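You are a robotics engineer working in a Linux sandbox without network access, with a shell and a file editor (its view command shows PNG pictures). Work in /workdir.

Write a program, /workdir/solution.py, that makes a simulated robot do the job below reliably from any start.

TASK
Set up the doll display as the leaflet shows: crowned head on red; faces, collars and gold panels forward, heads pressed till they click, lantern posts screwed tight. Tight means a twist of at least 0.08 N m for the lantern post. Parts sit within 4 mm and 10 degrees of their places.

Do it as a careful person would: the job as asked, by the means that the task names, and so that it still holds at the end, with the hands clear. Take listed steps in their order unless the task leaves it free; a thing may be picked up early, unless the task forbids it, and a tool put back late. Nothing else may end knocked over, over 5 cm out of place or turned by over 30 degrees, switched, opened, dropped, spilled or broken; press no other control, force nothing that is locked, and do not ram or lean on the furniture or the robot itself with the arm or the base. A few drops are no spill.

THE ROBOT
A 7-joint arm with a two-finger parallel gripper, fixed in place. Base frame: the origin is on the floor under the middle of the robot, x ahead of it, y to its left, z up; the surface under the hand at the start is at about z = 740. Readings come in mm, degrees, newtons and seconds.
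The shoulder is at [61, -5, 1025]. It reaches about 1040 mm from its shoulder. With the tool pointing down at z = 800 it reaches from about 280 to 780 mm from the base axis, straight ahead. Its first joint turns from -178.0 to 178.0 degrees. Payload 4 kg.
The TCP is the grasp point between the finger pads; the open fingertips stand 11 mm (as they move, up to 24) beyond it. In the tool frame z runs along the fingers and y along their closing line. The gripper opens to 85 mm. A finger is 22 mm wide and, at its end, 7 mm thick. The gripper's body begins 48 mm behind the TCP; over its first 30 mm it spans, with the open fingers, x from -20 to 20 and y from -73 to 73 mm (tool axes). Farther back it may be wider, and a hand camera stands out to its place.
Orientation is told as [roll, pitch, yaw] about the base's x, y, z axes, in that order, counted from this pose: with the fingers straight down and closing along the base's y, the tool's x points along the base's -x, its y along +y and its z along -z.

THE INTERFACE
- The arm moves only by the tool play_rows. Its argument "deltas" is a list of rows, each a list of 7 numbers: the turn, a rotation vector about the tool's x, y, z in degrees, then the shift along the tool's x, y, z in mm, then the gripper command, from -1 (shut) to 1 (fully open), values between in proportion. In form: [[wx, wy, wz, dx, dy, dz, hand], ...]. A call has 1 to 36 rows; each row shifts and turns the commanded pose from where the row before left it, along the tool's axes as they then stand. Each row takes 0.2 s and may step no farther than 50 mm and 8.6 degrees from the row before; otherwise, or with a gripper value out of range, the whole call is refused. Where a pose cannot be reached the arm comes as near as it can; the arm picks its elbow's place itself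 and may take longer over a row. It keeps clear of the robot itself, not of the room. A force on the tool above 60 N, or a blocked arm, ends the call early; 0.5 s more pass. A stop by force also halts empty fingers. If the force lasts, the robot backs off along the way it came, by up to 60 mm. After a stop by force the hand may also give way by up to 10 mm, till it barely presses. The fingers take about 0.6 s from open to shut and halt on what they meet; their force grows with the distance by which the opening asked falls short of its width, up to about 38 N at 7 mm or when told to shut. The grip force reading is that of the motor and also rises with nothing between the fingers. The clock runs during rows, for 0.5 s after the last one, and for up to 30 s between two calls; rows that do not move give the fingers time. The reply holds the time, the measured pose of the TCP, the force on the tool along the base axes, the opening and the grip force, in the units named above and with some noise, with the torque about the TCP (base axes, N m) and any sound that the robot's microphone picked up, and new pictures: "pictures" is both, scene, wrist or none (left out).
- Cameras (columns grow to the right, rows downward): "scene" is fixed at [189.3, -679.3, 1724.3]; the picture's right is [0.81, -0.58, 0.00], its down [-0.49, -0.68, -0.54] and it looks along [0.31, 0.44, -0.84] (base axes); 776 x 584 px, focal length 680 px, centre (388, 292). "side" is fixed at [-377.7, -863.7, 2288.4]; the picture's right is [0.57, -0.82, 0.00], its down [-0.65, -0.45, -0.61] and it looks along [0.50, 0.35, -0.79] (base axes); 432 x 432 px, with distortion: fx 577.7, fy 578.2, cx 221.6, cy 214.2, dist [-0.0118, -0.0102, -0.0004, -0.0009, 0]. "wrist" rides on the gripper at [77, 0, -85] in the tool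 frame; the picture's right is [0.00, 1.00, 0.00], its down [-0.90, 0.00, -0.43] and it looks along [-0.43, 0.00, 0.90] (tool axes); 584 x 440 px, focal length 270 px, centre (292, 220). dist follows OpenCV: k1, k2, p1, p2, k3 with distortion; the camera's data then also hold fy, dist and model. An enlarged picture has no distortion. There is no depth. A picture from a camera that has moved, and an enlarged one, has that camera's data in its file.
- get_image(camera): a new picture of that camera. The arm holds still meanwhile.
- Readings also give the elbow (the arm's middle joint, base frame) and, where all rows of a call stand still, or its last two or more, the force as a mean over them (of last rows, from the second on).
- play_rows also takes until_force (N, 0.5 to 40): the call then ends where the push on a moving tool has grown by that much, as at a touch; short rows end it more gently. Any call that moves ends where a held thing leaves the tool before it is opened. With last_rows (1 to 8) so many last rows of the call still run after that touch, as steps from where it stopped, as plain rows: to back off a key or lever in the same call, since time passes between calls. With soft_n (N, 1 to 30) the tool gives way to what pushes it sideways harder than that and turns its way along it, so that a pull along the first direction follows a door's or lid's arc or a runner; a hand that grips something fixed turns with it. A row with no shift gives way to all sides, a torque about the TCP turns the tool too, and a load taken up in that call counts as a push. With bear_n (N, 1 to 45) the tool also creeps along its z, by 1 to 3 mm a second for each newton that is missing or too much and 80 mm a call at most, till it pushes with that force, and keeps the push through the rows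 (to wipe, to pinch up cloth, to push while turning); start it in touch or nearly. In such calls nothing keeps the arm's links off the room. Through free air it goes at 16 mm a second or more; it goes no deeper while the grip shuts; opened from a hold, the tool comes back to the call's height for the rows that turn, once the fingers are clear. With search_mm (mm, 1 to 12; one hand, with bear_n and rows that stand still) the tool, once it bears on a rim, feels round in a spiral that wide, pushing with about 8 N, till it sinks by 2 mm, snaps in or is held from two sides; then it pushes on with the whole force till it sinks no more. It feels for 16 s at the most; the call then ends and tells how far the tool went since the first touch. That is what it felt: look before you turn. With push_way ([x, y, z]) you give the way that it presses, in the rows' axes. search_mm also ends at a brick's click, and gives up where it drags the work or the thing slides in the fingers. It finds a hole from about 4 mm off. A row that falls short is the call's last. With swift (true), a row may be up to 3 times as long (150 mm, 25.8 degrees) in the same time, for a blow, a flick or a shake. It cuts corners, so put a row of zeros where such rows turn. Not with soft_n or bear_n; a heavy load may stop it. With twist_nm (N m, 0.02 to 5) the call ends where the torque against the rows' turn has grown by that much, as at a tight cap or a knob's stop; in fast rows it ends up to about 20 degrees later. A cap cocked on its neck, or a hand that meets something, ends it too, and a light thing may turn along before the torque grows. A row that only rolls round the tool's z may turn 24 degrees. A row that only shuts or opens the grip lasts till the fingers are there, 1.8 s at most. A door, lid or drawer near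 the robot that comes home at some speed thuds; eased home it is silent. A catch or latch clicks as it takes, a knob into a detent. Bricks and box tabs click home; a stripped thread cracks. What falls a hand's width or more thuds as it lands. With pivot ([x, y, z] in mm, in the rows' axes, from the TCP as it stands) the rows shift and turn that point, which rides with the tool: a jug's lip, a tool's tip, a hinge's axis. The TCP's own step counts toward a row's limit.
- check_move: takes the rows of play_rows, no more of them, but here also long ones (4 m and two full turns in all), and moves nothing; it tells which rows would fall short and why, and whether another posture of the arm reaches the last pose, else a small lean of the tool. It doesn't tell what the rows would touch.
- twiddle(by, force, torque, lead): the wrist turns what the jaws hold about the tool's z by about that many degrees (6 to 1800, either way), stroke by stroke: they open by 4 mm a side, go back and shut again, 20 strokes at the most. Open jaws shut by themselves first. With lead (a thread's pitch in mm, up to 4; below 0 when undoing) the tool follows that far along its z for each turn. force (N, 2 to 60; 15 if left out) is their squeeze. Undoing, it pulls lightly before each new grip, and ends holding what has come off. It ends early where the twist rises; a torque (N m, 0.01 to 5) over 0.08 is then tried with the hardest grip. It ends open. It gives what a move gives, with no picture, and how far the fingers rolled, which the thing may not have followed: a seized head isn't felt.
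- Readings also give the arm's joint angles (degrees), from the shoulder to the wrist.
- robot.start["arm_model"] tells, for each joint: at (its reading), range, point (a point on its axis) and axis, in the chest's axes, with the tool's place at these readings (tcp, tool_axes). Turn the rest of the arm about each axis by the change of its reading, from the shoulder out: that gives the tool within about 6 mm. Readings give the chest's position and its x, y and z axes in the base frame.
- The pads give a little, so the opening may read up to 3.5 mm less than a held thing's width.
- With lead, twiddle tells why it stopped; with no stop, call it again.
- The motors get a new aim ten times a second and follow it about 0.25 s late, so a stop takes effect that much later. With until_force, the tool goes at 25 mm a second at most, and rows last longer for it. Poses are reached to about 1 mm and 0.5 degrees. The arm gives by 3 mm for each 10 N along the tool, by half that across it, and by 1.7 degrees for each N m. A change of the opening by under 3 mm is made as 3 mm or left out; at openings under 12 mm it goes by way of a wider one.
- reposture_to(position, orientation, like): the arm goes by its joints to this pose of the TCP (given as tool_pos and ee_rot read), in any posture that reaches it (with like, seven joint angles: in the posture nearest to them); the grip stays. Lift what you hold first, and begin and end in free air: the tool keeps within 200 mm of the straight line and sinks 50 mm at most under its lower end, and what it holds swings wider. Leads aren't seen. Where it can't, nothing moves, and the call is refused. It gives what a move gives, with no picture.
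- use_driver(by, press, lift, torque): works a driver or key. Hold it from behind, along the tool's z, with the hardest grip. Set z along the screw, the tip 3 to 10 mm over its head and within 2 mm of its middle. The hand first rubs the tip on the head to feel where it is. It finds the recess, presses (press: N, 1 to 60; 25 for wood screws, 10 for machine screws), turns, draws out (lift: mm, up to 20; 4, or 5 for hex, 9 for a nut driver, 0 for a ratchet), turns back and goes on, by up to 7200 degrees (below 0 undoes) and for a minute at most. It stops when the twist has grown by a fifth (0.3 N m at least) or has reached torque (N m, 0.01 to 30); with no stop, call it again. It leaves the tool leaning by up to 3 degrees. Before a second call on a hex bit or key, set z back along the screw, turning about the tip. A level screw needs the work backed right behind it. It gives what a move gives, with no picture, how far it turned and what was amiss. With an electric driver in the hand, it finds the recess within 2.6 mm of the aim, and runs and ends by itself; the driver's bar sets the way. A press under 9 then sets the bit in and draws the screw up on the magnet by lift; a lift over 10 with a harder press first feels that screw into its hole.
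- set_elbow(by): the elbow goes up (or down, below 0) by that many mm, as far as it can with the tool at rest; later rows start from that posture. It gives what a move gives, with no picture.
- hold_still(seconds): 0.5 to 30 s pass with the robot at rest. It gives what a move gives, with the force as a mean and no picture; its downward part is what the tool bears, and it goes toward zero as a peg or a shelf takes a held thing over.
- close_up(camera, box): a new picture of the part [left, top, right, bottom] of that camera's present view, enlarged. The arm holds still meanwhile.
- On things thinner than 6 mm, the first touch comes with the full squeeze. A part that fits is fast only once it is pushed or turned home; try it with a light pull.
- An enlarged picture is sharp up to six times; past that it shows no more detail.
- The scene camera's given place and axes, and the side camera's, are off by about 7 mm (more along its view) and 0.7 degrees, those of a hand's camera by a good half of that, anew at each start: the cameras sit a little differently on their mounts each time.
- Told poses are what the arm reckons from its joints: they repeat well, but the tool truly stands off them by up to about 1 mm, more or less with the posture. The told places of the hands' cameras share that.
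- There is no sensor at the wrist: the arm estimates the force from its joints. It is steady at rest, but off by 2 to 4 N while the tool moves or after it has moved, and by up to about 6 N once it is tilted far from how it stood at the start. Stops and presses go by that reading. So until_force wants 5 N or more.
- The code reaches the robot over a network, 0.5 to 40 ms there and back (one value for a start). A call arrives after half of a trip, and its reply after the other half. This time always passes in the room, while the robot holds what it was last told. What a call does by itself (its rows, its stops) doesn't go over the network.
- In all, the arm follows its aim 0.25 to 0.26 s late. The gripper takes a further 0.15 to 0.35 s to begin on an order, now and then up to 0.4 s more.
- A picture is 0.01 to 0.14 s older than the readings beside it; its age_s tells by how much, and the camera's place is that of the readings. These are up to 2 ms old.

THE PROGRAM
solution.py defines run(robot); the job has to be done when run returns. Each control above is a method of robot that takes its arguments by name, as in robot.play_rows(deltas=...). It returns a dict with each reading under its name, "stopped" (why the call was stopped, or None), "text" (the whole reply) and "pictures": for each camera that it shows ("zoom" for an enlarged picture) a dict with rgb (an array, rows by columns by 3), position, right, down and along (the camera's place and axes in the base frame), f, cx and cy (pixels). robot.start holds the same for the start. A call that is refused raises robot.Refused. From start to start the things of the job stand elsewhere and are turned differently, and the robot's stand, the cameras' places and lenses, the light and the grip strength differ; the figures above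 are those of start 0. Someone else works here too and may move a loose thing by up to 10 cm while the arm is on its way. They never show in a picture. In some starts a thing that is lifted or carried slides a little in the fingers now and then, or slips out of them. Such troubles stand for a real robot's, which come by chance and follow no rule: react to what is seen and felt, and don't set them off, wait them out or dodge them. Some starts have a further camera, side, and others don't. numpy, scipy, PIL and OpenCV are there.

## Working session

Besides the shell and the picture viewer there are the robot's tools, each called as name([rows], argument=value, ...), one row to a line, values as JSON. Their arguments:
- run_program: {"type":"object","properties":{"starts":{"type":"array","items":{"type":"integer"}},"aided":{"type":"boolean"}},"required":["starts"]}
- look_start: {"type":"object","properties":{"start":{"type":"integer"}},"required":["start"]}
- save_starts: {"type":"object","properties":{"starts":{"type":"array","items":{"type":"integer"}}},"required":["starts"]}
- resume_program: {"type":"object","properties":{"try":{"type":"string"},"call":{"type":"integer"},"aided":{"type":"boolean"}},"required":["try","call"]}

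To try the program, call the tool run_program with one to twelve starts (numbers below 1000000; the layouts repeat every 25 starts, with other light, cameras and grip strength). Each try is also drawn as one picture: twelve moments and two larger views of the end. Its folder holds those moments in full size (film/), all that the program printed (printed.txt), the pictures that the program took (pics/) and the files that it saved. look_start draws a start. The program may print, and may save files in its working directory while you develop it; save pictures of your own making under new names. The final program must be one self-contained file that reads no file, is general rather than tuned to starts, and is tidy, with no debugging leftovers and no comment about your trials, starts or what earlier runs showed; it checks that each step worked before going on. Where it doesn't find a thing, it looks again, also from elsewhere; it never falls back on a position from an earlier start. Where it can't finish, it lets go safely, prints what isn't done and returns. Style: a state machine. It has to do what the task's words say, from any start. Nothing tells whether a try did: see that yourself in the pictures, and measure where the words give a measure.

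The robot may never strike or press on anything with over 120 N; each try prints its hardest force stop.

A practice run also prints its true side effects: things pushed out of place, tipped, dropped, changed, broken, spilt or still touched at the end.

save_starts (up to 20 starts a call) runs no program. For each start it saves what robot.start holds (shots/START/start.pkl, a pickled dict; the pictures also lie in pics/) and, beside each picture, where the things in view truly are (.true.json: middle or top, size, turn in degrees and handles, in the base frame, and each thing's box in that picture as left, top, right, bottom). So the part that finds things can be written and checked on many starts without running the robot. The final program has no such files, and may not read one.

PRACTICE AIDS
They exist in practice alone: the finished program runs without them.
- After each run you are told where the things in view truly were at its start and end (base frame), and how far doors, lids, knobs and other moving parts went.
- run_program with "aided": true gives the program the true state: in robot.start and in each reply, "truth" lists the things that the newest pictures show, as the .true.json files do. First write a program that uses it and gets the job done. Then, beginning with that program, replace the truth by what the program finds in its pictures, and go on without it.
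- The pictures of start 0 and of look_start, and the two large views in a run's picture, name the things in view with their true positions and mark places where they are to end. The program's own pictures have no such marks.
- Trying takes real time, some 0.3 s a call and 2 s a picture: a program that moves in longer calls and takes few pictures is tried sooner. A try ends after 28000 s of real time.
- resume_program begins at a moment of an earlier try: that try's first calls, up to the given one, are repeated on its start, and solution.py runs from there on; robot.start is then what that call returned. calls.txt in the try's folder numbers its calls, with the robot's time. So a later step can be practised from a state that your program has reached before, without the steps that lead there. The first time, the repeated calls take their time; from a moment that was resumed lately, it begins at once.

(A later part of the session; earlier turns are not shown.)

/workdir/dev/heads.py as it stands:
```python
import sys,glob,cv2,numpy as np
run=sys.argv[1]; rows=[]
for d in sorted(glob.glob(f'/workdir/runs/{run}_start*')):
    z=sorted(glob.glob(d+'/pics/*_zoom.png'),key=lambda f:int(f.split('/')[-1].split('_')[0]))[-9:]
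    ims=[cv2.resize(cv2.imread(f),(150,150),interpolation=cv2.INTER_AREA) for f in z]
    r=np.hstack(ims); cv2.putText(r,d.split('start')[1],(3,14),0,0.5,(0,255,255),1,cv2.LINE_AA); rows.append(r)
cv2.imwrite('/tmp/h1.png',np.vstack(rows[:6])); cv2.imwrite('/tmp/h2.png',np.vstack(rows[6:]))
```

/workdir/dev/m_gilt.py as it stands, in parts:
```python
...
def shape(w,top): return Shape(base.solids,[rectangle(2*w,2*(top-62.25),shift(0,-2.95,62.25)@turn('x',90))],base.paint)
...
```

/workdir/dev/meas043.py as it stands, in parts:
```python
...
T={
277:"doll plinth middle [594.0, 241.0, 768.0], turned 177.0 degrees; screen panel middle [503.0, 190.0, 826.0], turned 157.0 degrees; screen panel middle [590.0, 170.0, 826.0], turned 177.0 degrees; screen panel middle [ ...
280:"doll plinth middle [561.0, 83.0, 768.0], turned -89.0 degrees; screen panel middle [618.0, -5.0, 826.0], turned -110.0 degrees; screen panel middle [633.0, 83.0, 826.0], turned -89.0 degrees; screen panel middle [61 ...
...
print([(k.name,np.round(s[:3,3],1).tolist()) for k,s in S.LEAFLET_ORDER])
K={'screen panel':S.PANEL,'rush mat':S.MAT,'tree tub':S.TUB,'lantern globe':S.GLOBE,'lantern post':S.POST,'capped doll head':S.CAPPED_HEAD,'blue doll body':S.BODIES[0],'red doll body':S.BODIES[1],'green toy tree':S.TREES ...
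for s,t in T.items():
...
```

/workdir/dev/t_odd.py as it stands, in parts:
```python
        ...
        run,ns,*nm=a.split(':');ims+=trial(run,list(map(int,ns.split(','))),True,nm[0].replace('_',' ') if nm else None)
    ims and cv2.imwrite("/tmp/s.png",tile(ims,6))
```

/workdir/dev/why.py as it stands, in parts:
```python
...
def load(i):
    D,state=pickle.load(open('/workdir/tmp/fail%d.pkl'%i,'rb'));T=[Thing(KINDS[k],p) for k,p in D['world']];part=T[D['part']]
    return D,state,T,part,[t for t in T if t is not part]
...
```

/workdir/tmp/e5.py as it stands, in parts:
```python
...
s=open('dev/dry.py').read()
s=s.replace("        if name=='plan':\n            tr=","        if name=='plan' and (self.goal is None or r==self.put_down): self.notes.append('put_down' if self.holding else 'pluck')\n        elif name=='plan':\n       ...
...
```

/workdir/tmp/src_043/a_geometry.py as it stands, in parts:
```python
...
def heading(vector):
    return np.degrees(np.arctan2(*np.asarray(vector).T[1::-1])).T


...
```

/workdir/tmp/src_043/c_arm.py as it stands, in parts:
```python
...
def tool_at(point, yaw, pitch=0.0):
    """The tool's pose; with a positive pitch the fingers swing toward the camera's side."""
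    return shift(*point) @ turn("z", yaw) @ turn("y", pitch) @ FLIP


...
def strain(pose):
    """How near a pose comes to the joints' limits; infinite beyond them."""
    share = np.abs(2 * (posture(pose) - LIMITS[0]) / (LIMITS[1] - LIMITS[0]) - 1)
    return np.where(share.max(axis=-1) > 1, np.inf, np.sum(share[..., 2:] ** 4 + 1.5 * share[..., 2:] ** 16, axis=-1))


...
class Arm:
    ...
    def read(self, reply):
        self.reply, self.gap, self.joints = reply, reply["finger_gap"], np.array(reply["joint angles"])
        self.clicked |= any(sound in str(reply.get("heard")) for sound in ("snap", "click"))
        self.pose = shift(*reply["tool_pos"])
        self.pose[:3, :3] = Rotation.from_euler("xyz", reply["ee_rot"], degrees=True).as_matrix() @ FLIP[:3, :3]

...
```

View /workdir/runs/044_start624/film.png

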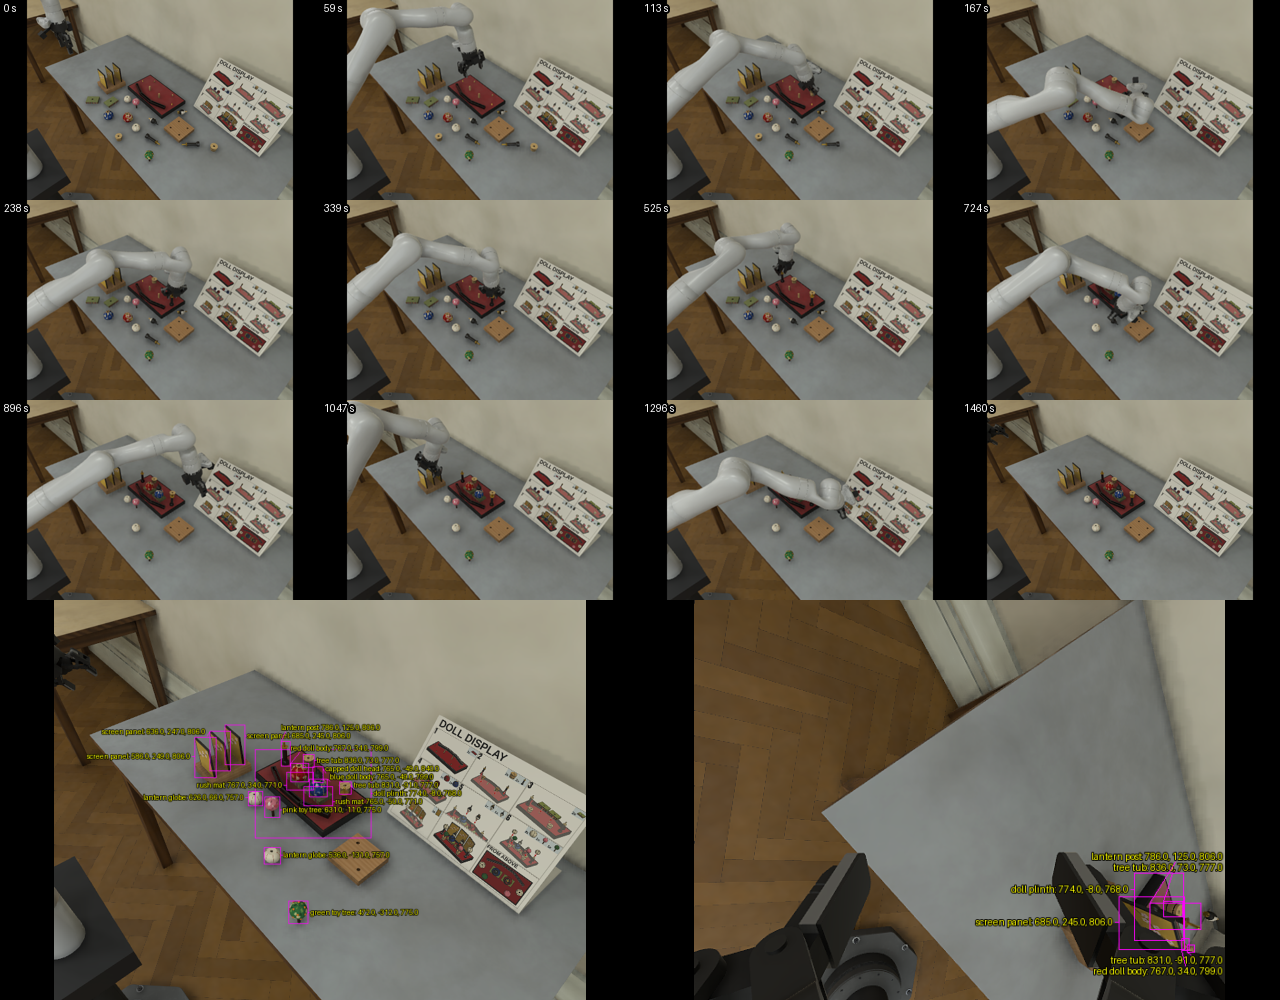

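```bash
cd /workdir; ls runs/044_start624/film; sed -n 385,440p runs/044_start624/calls.txt | tr '\n' ';'; ls runs/044_start624/pics/*.png | sed 's/.*\///' | sed -n 75,150p | tr '\n' ' '
```

```text
00_0s.png
01_59s.png
02_113s.png
03_167s.png
04_238s.png
05_339s.png
06_525s.png
07_724s.png
08_896s.png
09_1047s.png
10_1296s.png
11_1460s.png
385 643.2 s play_rows;386 643.2 s get_image;387 643.4 s close_up;388 644.3 s play_rows;389 645.1 s play_rows;390 646.6 s play_rows;391 648.8 s play_rows;392 650.0 s play_rows;393 656.1 s play_rows;394 656.1 s get_image;395 656.5 s close_up;396 658.2 s play_rows;397 662.0 s play_rows;398 663.5 s play_rows;399 664.7 s play_rows;400 664.7 s get_image;401 664.8 s close_up;402 668.9 s play_rows;403 670.0 s play_rows;404 670.0 s get_image;405 670.2 s close_up;406 671.3 s play_rows;407 672.0 s play_rows;408 673.5 s play_rows;409 675.4 s play_rows;410 676.5 s play_rows;411 680.6 s play_rows;412 680.7 s get_image;413 681.0 s close_up;414 682.8 s play_rows;415 685.3 s play_rows;416 686.4 s play_rows;417 687.5 s play_rows;418 687.6 s get_image;419 687.7 s close_up;420 692.0 s play_rows;421 692.0 s get_image;422 692.2 s close_up;423 693.2 s play_rows;424 694.8 s play_rows;425 696.6 s play_rows;426 697.7 s play_rows;427 701.8 s play_rows;428 701.8 s get_image;429 702.2 s close_up;430 704.0 s play_rows;431 704.7 s play_rows;432 707.4 s play_rows;433 708.9 s play_rows;434 710.0 s play_rows;435 710.1 s get_image;436 710.2 s close_up;437 714.2 s play_rows;438 716.1 s set_elbow;439 716.1 s get_image;440 716.3 s close_up;1064_zoom.png 1066_wrist.png 1067_zoom.png 1070_wrist.png 1071_zoom.png 1074_wrist.png 1075_zoom.png 1077_wrist.png 1078_zoom.png 1080_wrist.png 1081_zoom.png 1084_wrist.png 1085_zoom.png 1087_wrist.png 1088_zoom.png 1090_wrist.png 1091_zoom.png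 111_wrist.png 112_zoom.png 114_wrist.png 115_zoom.png 125_wrist.png 126_zoom.png 133_wrist.png 134_zoom.png 137_wrist.png 241_wrist.png 245_wrist.png 247_wrist.png 249_wrist.png 251_wrist.png 252_zoom.png 254_wrist.png 255_zoom.png 257_wrist.png 258_zoom.png 261_wrist.png 263_wrist.png 265_wrist.png 267_wrist.png 269_wrist.png 272_wrist.png 274_wrist.png 276_wrist.png 278_wrist.png 280_wrist.png 283_wrist.png 285_wrist.png 288_wrist.png 289_zoom.png 298_wrist.png 299_zoom.png 305_wrist.png 306_zoom.png 309_wrist.png 410_wrist.png 411_zoom.png 418_wrist.png 419_zoom.png 425_wrist.png 426_zoom.png 429_wrist.png 430_zoom.png 438_wrist.png 439_zoom.png 444_wrist.png 445_zoom.png 448_wrist.png 449_zoom.png 456_wrist.png 457_zoom.png 463_wrist.png 464_zoom.png 466_wrist.png 467_zoom.png 473_wrist.png 
```

```bash
cd /workdir; python - <<'E'
import glob,cv2,numpy as np,json
fs=sorted(glob.glob('runs/044_start624/pics/*.png'),key=lambda f:int(f.split('/')[-1].split('_')[0]))
fs=[f for f in fs if int(f.split('/')[-1].split('_')[0])>=473][:48]
ims=[]
for f in fs:
    im=cv2.imread(f);s=min(195/im.shape[1],147/im.shape[0]);im=cv2.resize(im,None,fx=s,fy=s,interpolation=cv2.INTER_AREA);c=np.zeros((147,195,3),np.uint8);c[:im.shape[0],:im.shape[1]]=im[:147,:195]
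    cv2.putText(c,f.split('/')[-1][:-4],(3,12),0,0.4,(0,255,255),1,cv2.LINE_AA);ims.append(c)
cv2.imwrite('/tmp/s.png',np.vstack([np.hstack(ims[i:i+8]) for i in range(0,48,8)]))
E
grep -n "def table_outline" -A32 src/d_vision.py; grep -n "def odd_spots" -B22 -A25 src/d_vision.py; grep -n "def survey_poses" -A12 src/e_plan.py
```

```text
463:def table_outline(views):
464-    """The corners of the table's top, as far as the views show it; the things on it may part it into several bare pieces."""
465-    grid, sums = floor_plan(0), 0
466-    for view in views:
467-        cells = view.cells(grid.reshape(-1, 3)).reshape(grid.shape[:2])
468-        sums += view.open[cells] * (view.ratings[0, cells] - 50.0)
469-    labels, _ = ndimage.label(ndimage.binary_opening(sums > 25, iterations=4))
470-    large = np.bincount(labels[labels > 0], minlength=1) > (120 / CELL) ** 2
471-    return cv2.convexHull(grid[large[labels], :2].astype(np.float32))
472-
473-
474-def table_top(table):
475-    """Which points of the floor plan lie within the table's outline."""
476-    grid = floor_plan(0)
477-    return cv2.fillConvexPoly(np.zeros(grid.shape[:2]), ((table[:, 0] - grid[0, 0, :2]) / CELL)[:, ::-1].astype(np.int32), 1) > 0
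478-
479-
480-def inset(table, point):
481-    """How far a point lies within the table's outline."""
482-    return cv2.pointPolygonTest(table, (float(point[0]), float(point[1])), True)
483-
484-
485-def explained(view, things):
486-    """For each pixel, from 0 to 1, how surely it shows the table or one of these things."""
487-    clouds = [apply(thing.pose, thing.kind.shape.hull) for thing in things if thing.kind is not PLINTH]
488-    known = view.ratings[0] / 100
489-    for pose in [thing.pose for thing in things if thing.kind is PLINTH]:
490-        felt = view.covered([apply(pose, rectangle(302, 162, np.eye(4))[0])])
491-        known = np.where(felt, view.ratings[MATERIALS.index("felt")] / 70, known + view.covered([apply(pose, PLINTH.shape.hull)]))
492-        clouds += [apply(pose, solid.surface(8.0)[0][:, :3]) for solid in PLINTH.shape.solids[1:]]
493-    return np.clip(known + view.covered(clouds), 0, 1)
494-
495-
517-    """A copy of a view in which each pixel is rated by how much better a material explains it than what is known to be there.
518-    It also holds how far away that is."""
519-    top = floor_plan(0)[table_top(table)]
520-    clouds = [(top, np.zeros(len(top)), CELL * view.scale(view.eye * [1, 1, 0] + TABLE_Z * UP))]
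521-    for thing in things:
522-        points, _, _, names = thing.kind.shape.surface(2.0)
523-        materials = [MATERIALS.index(name) if name != "any" else len(MATERIALS) for name in names]
524-        clouds.append((apply(thing.pose, points), materials, 2 * min(view.scale(thing.centre), 8)))
525-    nearest = np.full(len(view.open), 100 * 5000 + len(MATERIALS) + 1, np.float32)
526-    for points, materials, spacing in clouds:
527-        layer = np.full_like(nearest, np.inf)
528-        np.minimum.at(layer, view.cells(points), 100 * np.linalg.norm(points - view.eye, axis=1).round() + materials)
529-        size = 1 + 2 * int(np.ceil(spacing / 2))
530-        layer = cv2.erode(np.where(view.inside, layer, np.inf).reshape(view.rgb.shape[:2]), np.ones((size, size)))
531-        nearest = np.minimum(nearest, layer.ravel())
532-    other = copy.copy(view)
533-    other.depths, materials = np.divmod(nearest.astype(int), 100)
534-    expected = np.vstack([view.ratings, [[50], [100]] * view.open])[materials, np.arange(len(materials))]
535-    other.ratings = np.maximum(view.ratings - np.maximum(expected, 0), -50).astype(np.int8)
536-    return other
537-
538-
539:def odd_spots(kind, views, table):
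540-    """Places at any height where views, rated against what is known, agree in showing a kind's colours; the best first."""
541-    grid = np.array([floor_plan(height) for height in np.arange(2, 90, CELL)])
542-    top, sums = np.broadcast_to(table_top(table), grid.shape[:-1]), 0
543-    for view in views:
544-        cells = view.cells(grid[top])
545-        shown = view.open[cells] & (np.linalg.norm(grid[top] - view.eye, axis=1) < view.depths[cells])
546-        sums += np.array([shown * view.ratings[palette(kind)].max(axis=0)[cells] / 100, shown])
547-    response = np.zeros(top.shape)
548-    response[top] = np.maximum(sums[0], 0) / (sums[1] + 1)
549-    response = ndimage.gaussian_filter(response, min(kind.patch_radius / 2, 7) / CELL, mode="constant")
550-    peaks = (response == ndimage.maximum_filter(response, int(2 * kind.shape.radius / CELL))) & (response > 0.05)
551-    return grid[peaks][np.argsort(-response[peaks])]
552-
553-
554-def overlap(thing, things):
555-    """The share of a thing's surface that lies within other things."""
556-    points = apply(thing.pose, thing.kind.shape.surface(4.0)[0][::3])
557-    points = (points + thing.centre) / 2
558-    return np.mean(np.any([solid.contains(apply(inverse(other.pose), points))
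559-                           for other in things for solid in other.kind.shape.solids] + [points[:, 2] < TABLE_Z], axis=0))
560-
561-
562-def discover(lost, views, things, table, usual=True, least=GOOD):
563-    """Looks for those of the things whose places are unknown, and places the ones that it finds.
564-    Unless they are sought as they usually lie, parts may lie anyhow."""
169:def survey_poses(offset=0.0):
170-    """An outer and an inner sweep, which show all of the table that the arm reaches."""
171-    bearings, poses = np.arange(-70, 81, 30) + offset, []
172-    for radius, distance, tilt, sweep in ((730, 440, 25, bearings), (450, 420, 10, bearings[::-1])):
173-        for angle in sweep:
174-            poses += viewpoints(apply(shift(*SHOULDER[:2]) @ turn("z", angle), (radius, 0, TABLE_Z)), distance, tilts=[tilt])
175-    return poses
176-
177-
178-@dataclass
179-class Transfer:
180-    grip: Grip
181-    grasp: np.ndarray  # the tool's pose in the part's frame
```

View /tmp/s.png

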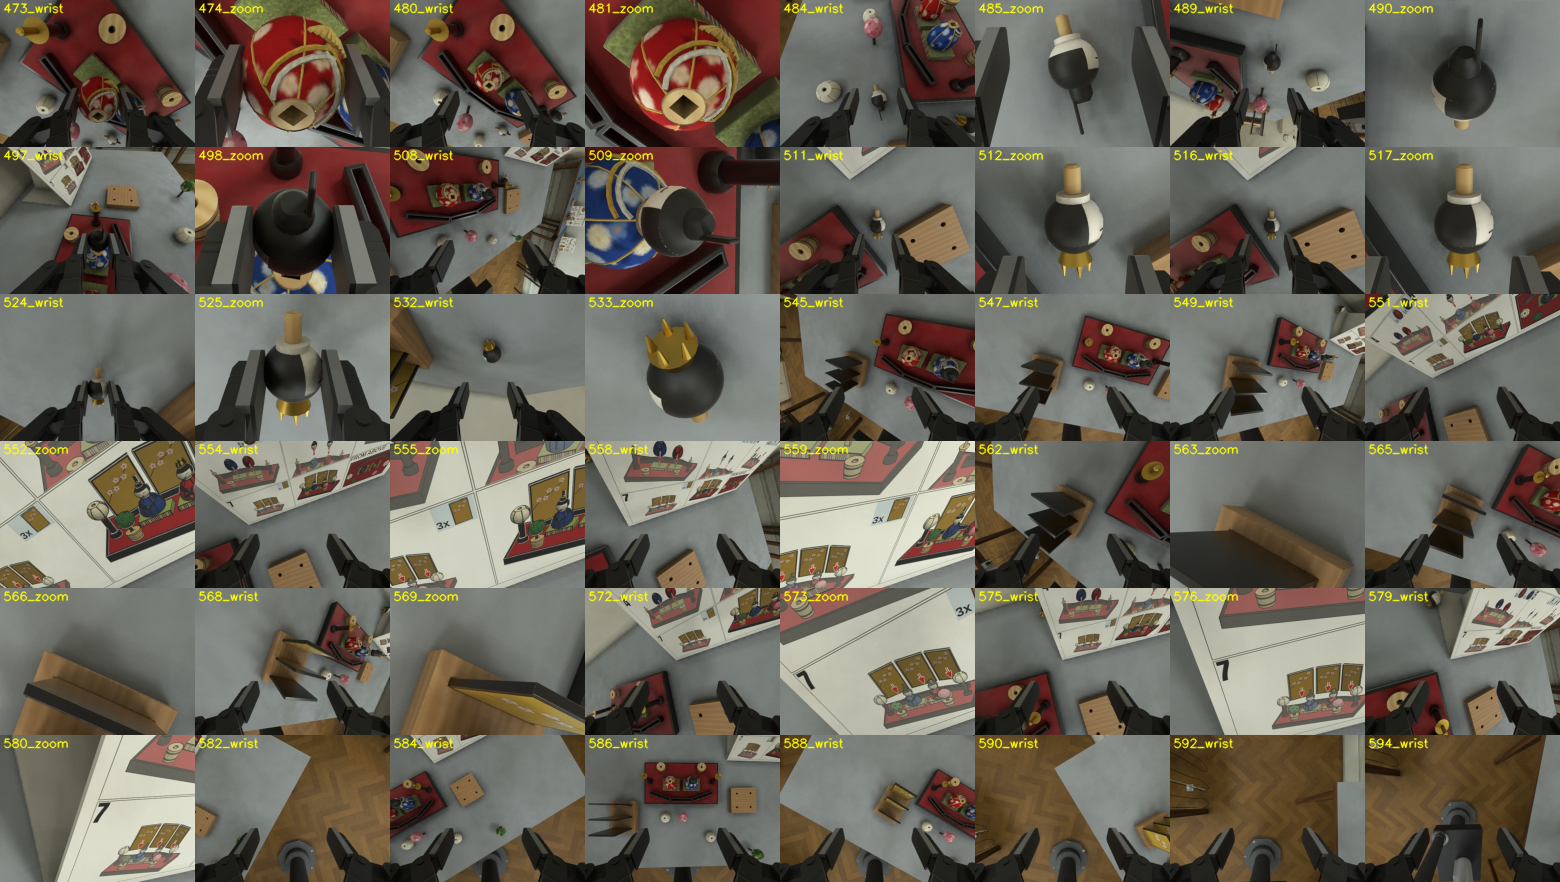

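```bash
cd /workdir; python - <<'E'
import glob,cv2,numpy as np,json
fs=sorted(glob.glob('runs/044_start624/pics/*wrist.png'),key=lambda f:int(f.split('/')[-1].split('_')[0]))
fs=[f for f in fs if 592<int(f.split('/')[-1].split('_')[0])<625]
print(fs); print(open(fs[0][:-3]+'json').read())
ims=[]
for f in fs[:12]:
    im=cv2.resize(cv2.imread(f),(400,301),interpolation=cv2.INTER_AREA)
    cv2.putText(im,f.split('/')[-1][:-4],(3,12),0,0.4,(0,255,255),1,cv2.LINE_AA);ims.append(im)
cv2.imwrite('/tmp/s.png',np.vstack([np.hstack(ims[i:i+4]) for i in range(0,12,4)]))
E
```

```text
['runs/044_start624/pics/594_wrist.png', 'runs/044_start624/pics/596_wrist.png', 'runs/044_start624/pics/598_wrist.png', 'runs/044_start624/pics/600_wrist.png', 'runs/044_start624/pics/602_wrist.png', 'runs/044_start624/pics/604_wrist.png', 'runs/044_start624/pics/606_wrist.png', 'runs/044_start624/pics/611_wrist.png', 'runs/044_start624/pics/615_wrist.png', 'runs/044_start624/pics/618_wrist.png', 'runs/044_start624/pics/621_wrist.png', 'runs/044_start624/pics/624_wrist.png']
{"position": [67.6, 438.4, 1159.5], "right": [0.9998, -0.0169, -0.0057], "down": [-0.0148, -0.9639, 0.2661], "along": [-0.01, -0.2659, -0.9639], "f": 269.5, "cx": 292.0, "cy": 220.0, "age_s": 0.018}
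```

View /tmp/s.png

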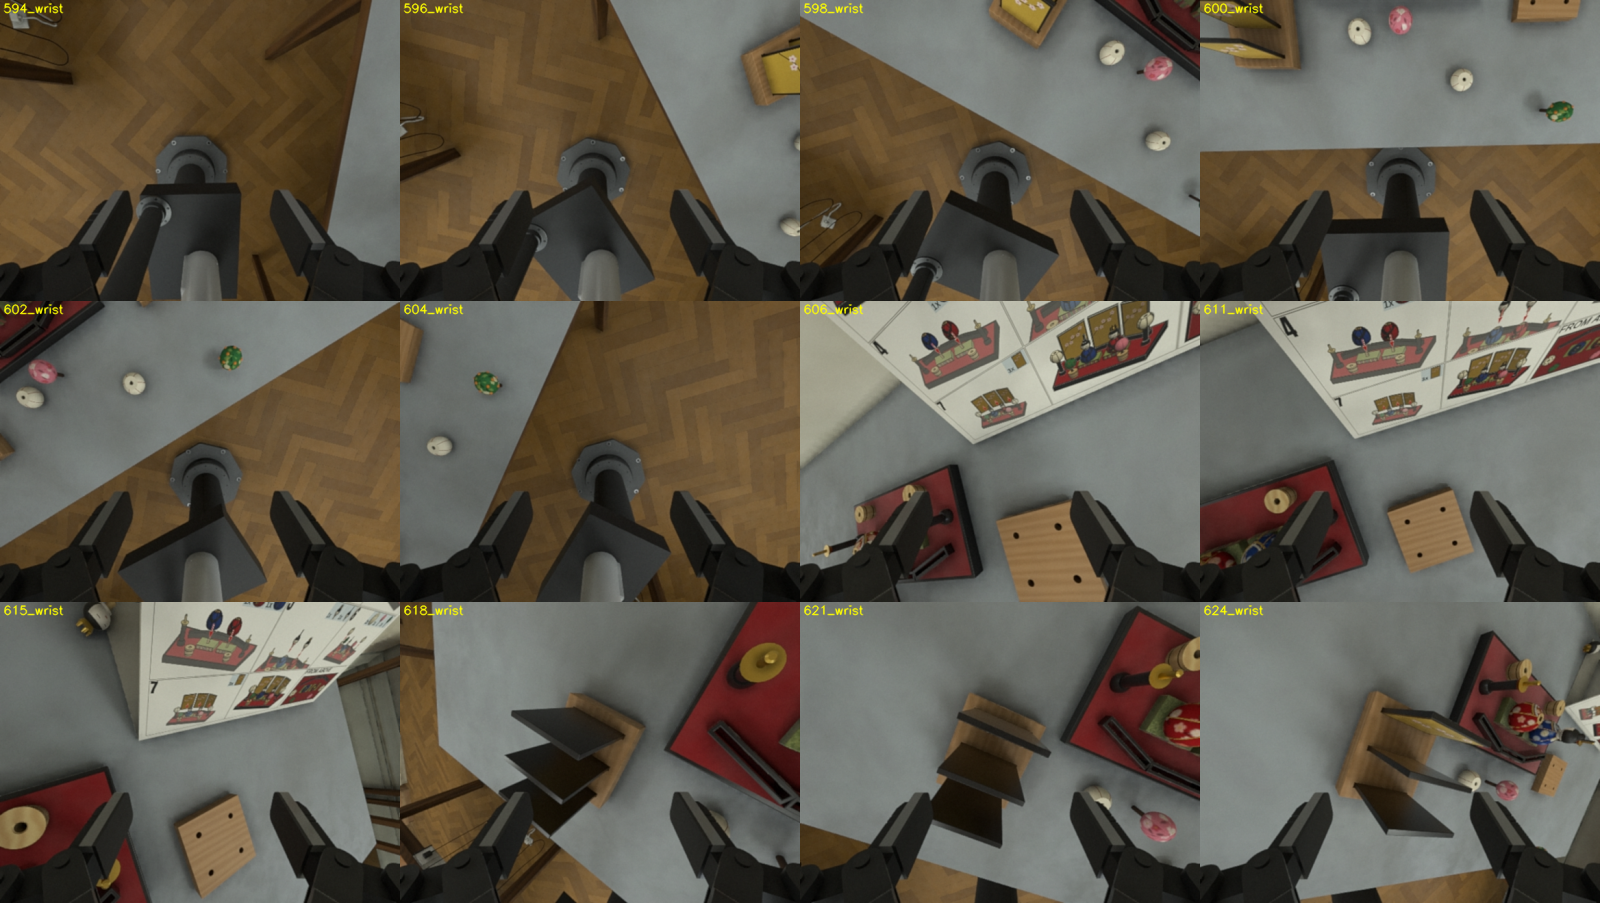

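```bash
cd /workdir; python - <<'E'
import json,numpy as np,solution as S
for n,(u,v) in ((615,(92*584/400,20*440/301)),(624,((1592-1200)*584/400,(650-602)*440/301))):
    c=json.load(open(f'runs/044_start624/pics/{n}_wrist.json'))
    d=np.array(c['along'])+np.array(c['right'])*(u-c['cx'])/c['f']+np.array(c['down'])*(v-c['cy'])/c['f']
    p=np.array(c['position']);p=p+d*(754-p[2])/d[2];print(p.round(),np.linalg.norm(p-S.SHOULDER).round())
    for pitch in range(0,91,10):
        print(pitch,np.isfinite(S.strain(S.tool_at(p,S.heading(p-S.SHOULDER)+180,pitch))),end='; ')
    print()
E
```

```text
[1032. -206.  754.] 1030.0
0 False; 10 False; 20 False; 30 False; 40 False; 50 False; 60 False; 70 False; 80 False; 90 False; 
[1041. -229.  754.] 1043.0
0 False; 10 False; 20 False; 30 False; 40 False; 50 False; 60 False; 70 False; 80 False; 90 False; 
```

```bash
cd /workdir; python dev/heads.py 044; cmp solution.py tmp/solution_043.py && echo same; python - <<'E'
import re
s=open('/workdir/dev/meas043.py').read()
head=s[:s.index('T={')]; tail=s[s.index("K={'screen panel'"):]
names=['doll plinth','screen panel','screen panel','screen panel','rush mat','blue doll body','tree tub','green toy tree','lantern globe','rush mat','red doll body','tree tub','pink toy tree','lantern globe','capped doll head','lantern post']
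D={600:"561 -24 -94;611 -116 -113;633 -29 -94;622 61 -74;571 17 -94;571 17 -94;506 62 -88;506 62 142;561 110 76;566 -66 86;566 -67 -94;496 -102 -63;496 -102 58;544 -156 -69;571 17 -93;561 109 -60",
601:"582 120 -90;636 32 -110;654 119 -90;637 208 -70;589 162 -90;589 162 -89;522 38 86;522 202 123;574 -13 -16;590 78 91;590 78 -91;522 202 -126;523 38 160;573 253 -161;589 162 -89;573 253 120",
603:"412 379 -44;514 357 -64;462 430 -44;388 480 -24;387 414 136;388 414 -43;311 393 69;311 393 140;311 466 -101;448 355 -44;448 355 -44;430 279 74;430 279 -156;502 280 -53;388 414 -43;311 465 -31",
604:"605 123 -91;660 34 -111;677 122 -91;662 211 -70;613 81 90;614 165 -91;544 41 -57;546 206 14;598 256 151;614 165 -90;613 81 -91;546 206 -63;544 41 -157;595 -10 -169;614 165 -90;598 256 -66",
606:"694 179 -168;619 107 172;708 108 -168;791 141 -148;737 180 -168;737 179 -169;763 254 118;763 254 177;562 160 -65;655 163 11;655 162 -168;602 221 -91;603 221 -114;823 213 -172;737 179 -167;823 213 147",
609:"551 44 -8;471 110 12;560 115 -7;646 87 -28;594 46 -7;511 57 -6;463 -5 -2;463 -5 12;418 53 -83;511 57 -8;594 46 -7;625 -27 120;626 -27 69;682 18 139;511 57 -7;419 53 -10",
611:"605 -29 -90;658 58 -70;677 -29 -90;661 -118 -110;613 13 90;613 13 -96;545 53 -73;546 53 -157;597 104 151;613 -71 -90;613 -71 -90;545 -111 -77;545 -112 -87;597 -163 -34;613 13 -90;597 104 -97",
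612:"612 32 -89;670 -56 -109;684 33 -89;666 121 -69;621 -10 -89;619 74 -89;554 -51 140;550 112 26;606 -101 160;619 74 -89;621 -10 -89;550 112 67;555 -51 -178;602 165 -129;619 74 -90;607 -101 -119",
614:"733 68 168;636 31 148;718 -3 169;808 -5 -171;690 69 169;772 52 169;664 143 70;826 111 1;865 49 38;772 52 -12;690 69 167;826 111 46;665 143 -140;604 102 -58;772 52 172;865 49 -116",
618:"665 -43 -88;718 47 -68;737 -40 -88;724 -129 -108;672 -1 -88;671 -1 -88;602 37 50;602 37 -47;661 -176 -131;674 -85 92;674 -85 -89;607 -127 -117;607 -127 143;652 89 173;671 -1 -87;652 89 137",
623:"598 62 -91;652 -27 -111;670 61 -91;654 150 -71;606 105 -91;606 104 -90;539 145 -44;538 145 -162;588 -71 -21;605 21 -91;605 21 -91;537 -19 29;537 -19 -17;591 195 -152;606 104 -89;591 196 -83"}
T={k:'; '.join('%s middle [%s, %s, 0], turned %s degrees'%(n,*r.split()) for n,r in zip(names,v.split(';'))) for k,v in D.items()}
exec(head+tail)
E
```

```text
same
600 worst mm 1.7 deg 1.0
601 worst mm 2.1 deg 1.0
603 worst mm 1.4 deg 1.0
604 worst mm 1.4 deg 1.0
606 worst mm 1.7 deg 1.0
609 worst mm 2.2 deg 2.0
611 worst mm 3.1 deg 6.0
612 worst mm 1.6 deg 1.0
614 worst mm 1.6 deg 4.0
618 worst mm 0.9 deg 1.0
623 worst mm 2.0 deg 2.0
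```

View /tmp/h1.png

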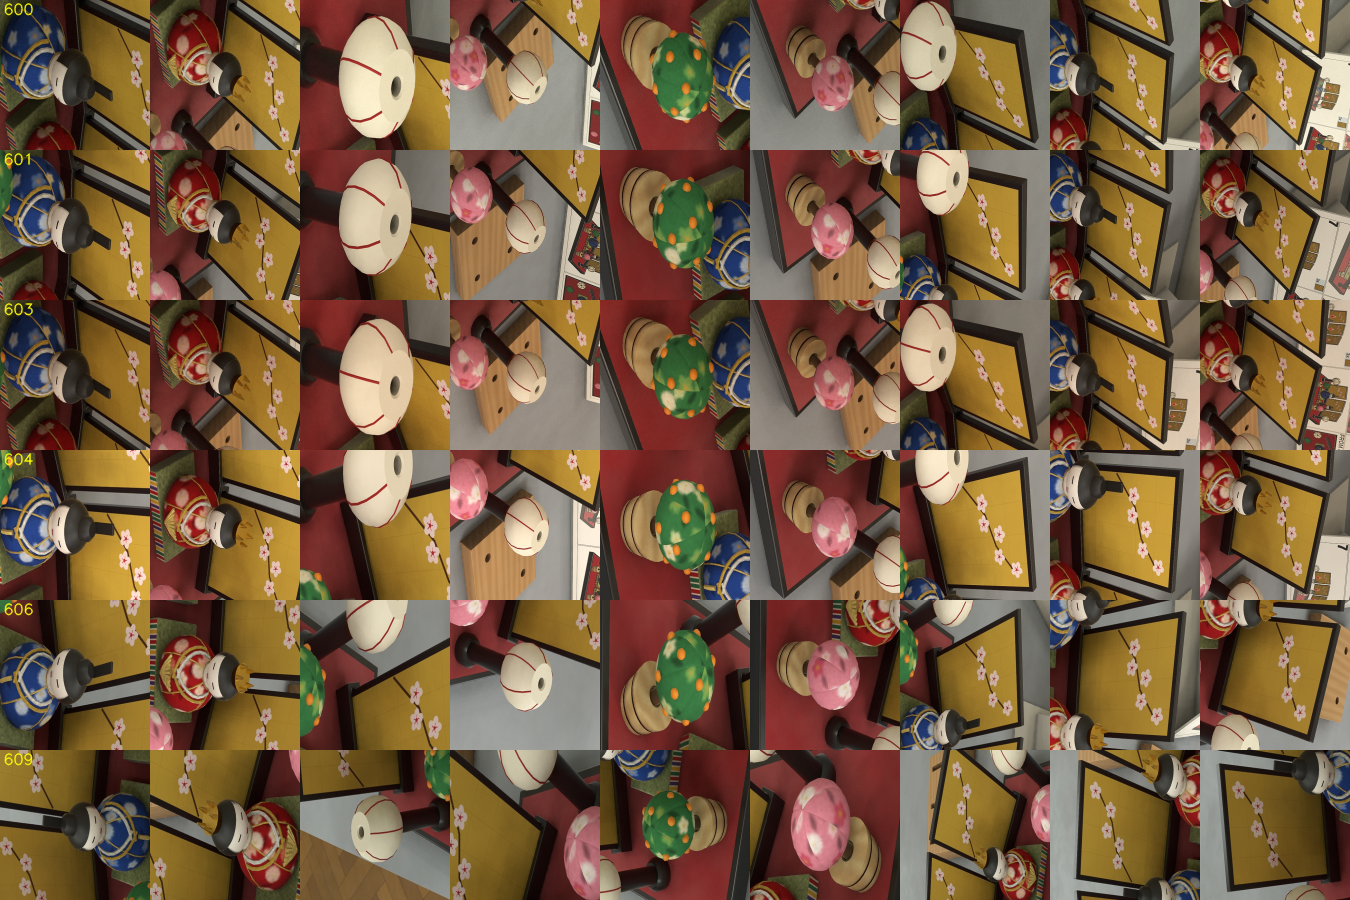

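View /tmp/h2.png

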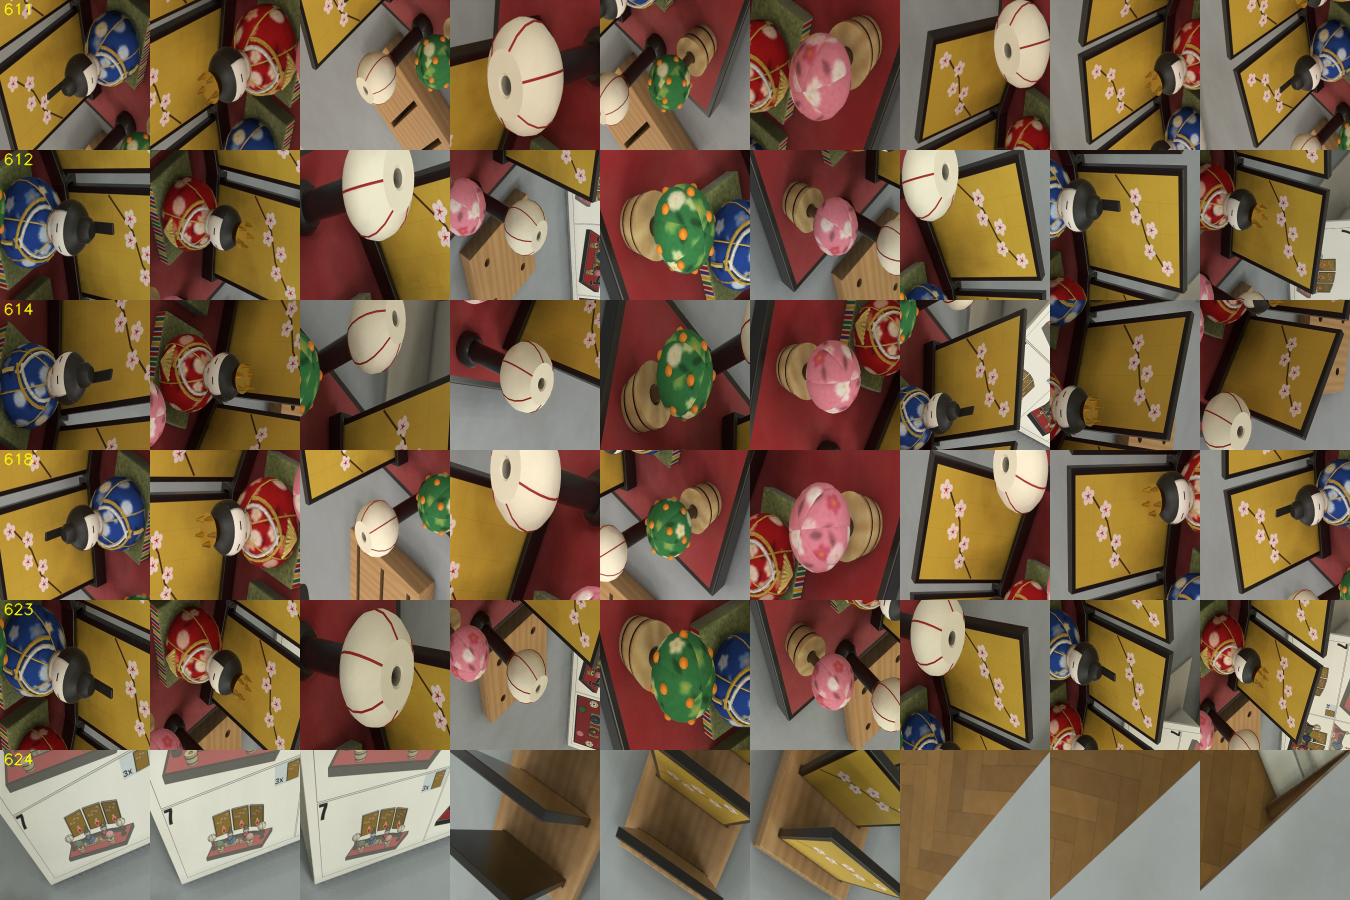

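```bash
cd /workdir; cmp solution.py runs/044_start624/solution.py && cmp solution.py runs/043_start277/solution.py && echo "same as tested"; sed -n 1,30p solution.py; grep -n -i "open(\|pickle\|truth\|imwrite\|debug\|start [0-9]\|run [0-9]\|layout\|todo\|inject" solution.py; grep -n "print(" solution.py
```

```text
same as tested
"""Sets up the doll display as the leaflet shows.

All parts are found by fitting their models to pictures of the hand camera.
Lengths are in mm and angles in degrees; a pose is a 4 x 4 matrix in the base frame.
"""
import contextlib
import copy
import itertools
from dataclasses import dataclass

import cv2
import numpy as np
from scipy import ndimage
from scipy.optimize import least_squares
from scipy.sparse.csgraph import dijkstra
from scipy.spatial import KDTree
from scipy.spatial.distance import cdist
from scipy.spatial.transform import Rotation

TABLE_Z = 740.0
UP = np.array([0.0, 0.0, 1.0])


# ---------------------------------------------------------------------------- poses

def turn(axis, degrees):
    """The pose that turns about a coordinate axis; or the poses of many such turns."""
    c, s = np.cos(np.radians(degrees)), np.sin(np.radians(degrees))
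    i, j = {"x": (1, 2), "y": (2, 0), "z": (0, 1)}[axis]
    pose = np.eye(4) + np.zeros(np.shape(c) + (1, 1))
1785:                print(f"{self.job.kind.name}: {trouble}")
1881:                print(f"the {thing.kind.name} has been moved")
2169:            print(f"{self.job.kind.name}: it met nothing where its seat is")
2440:        print("Not done: " + ", ".join(undone) if undone else "The display is set up.")
```

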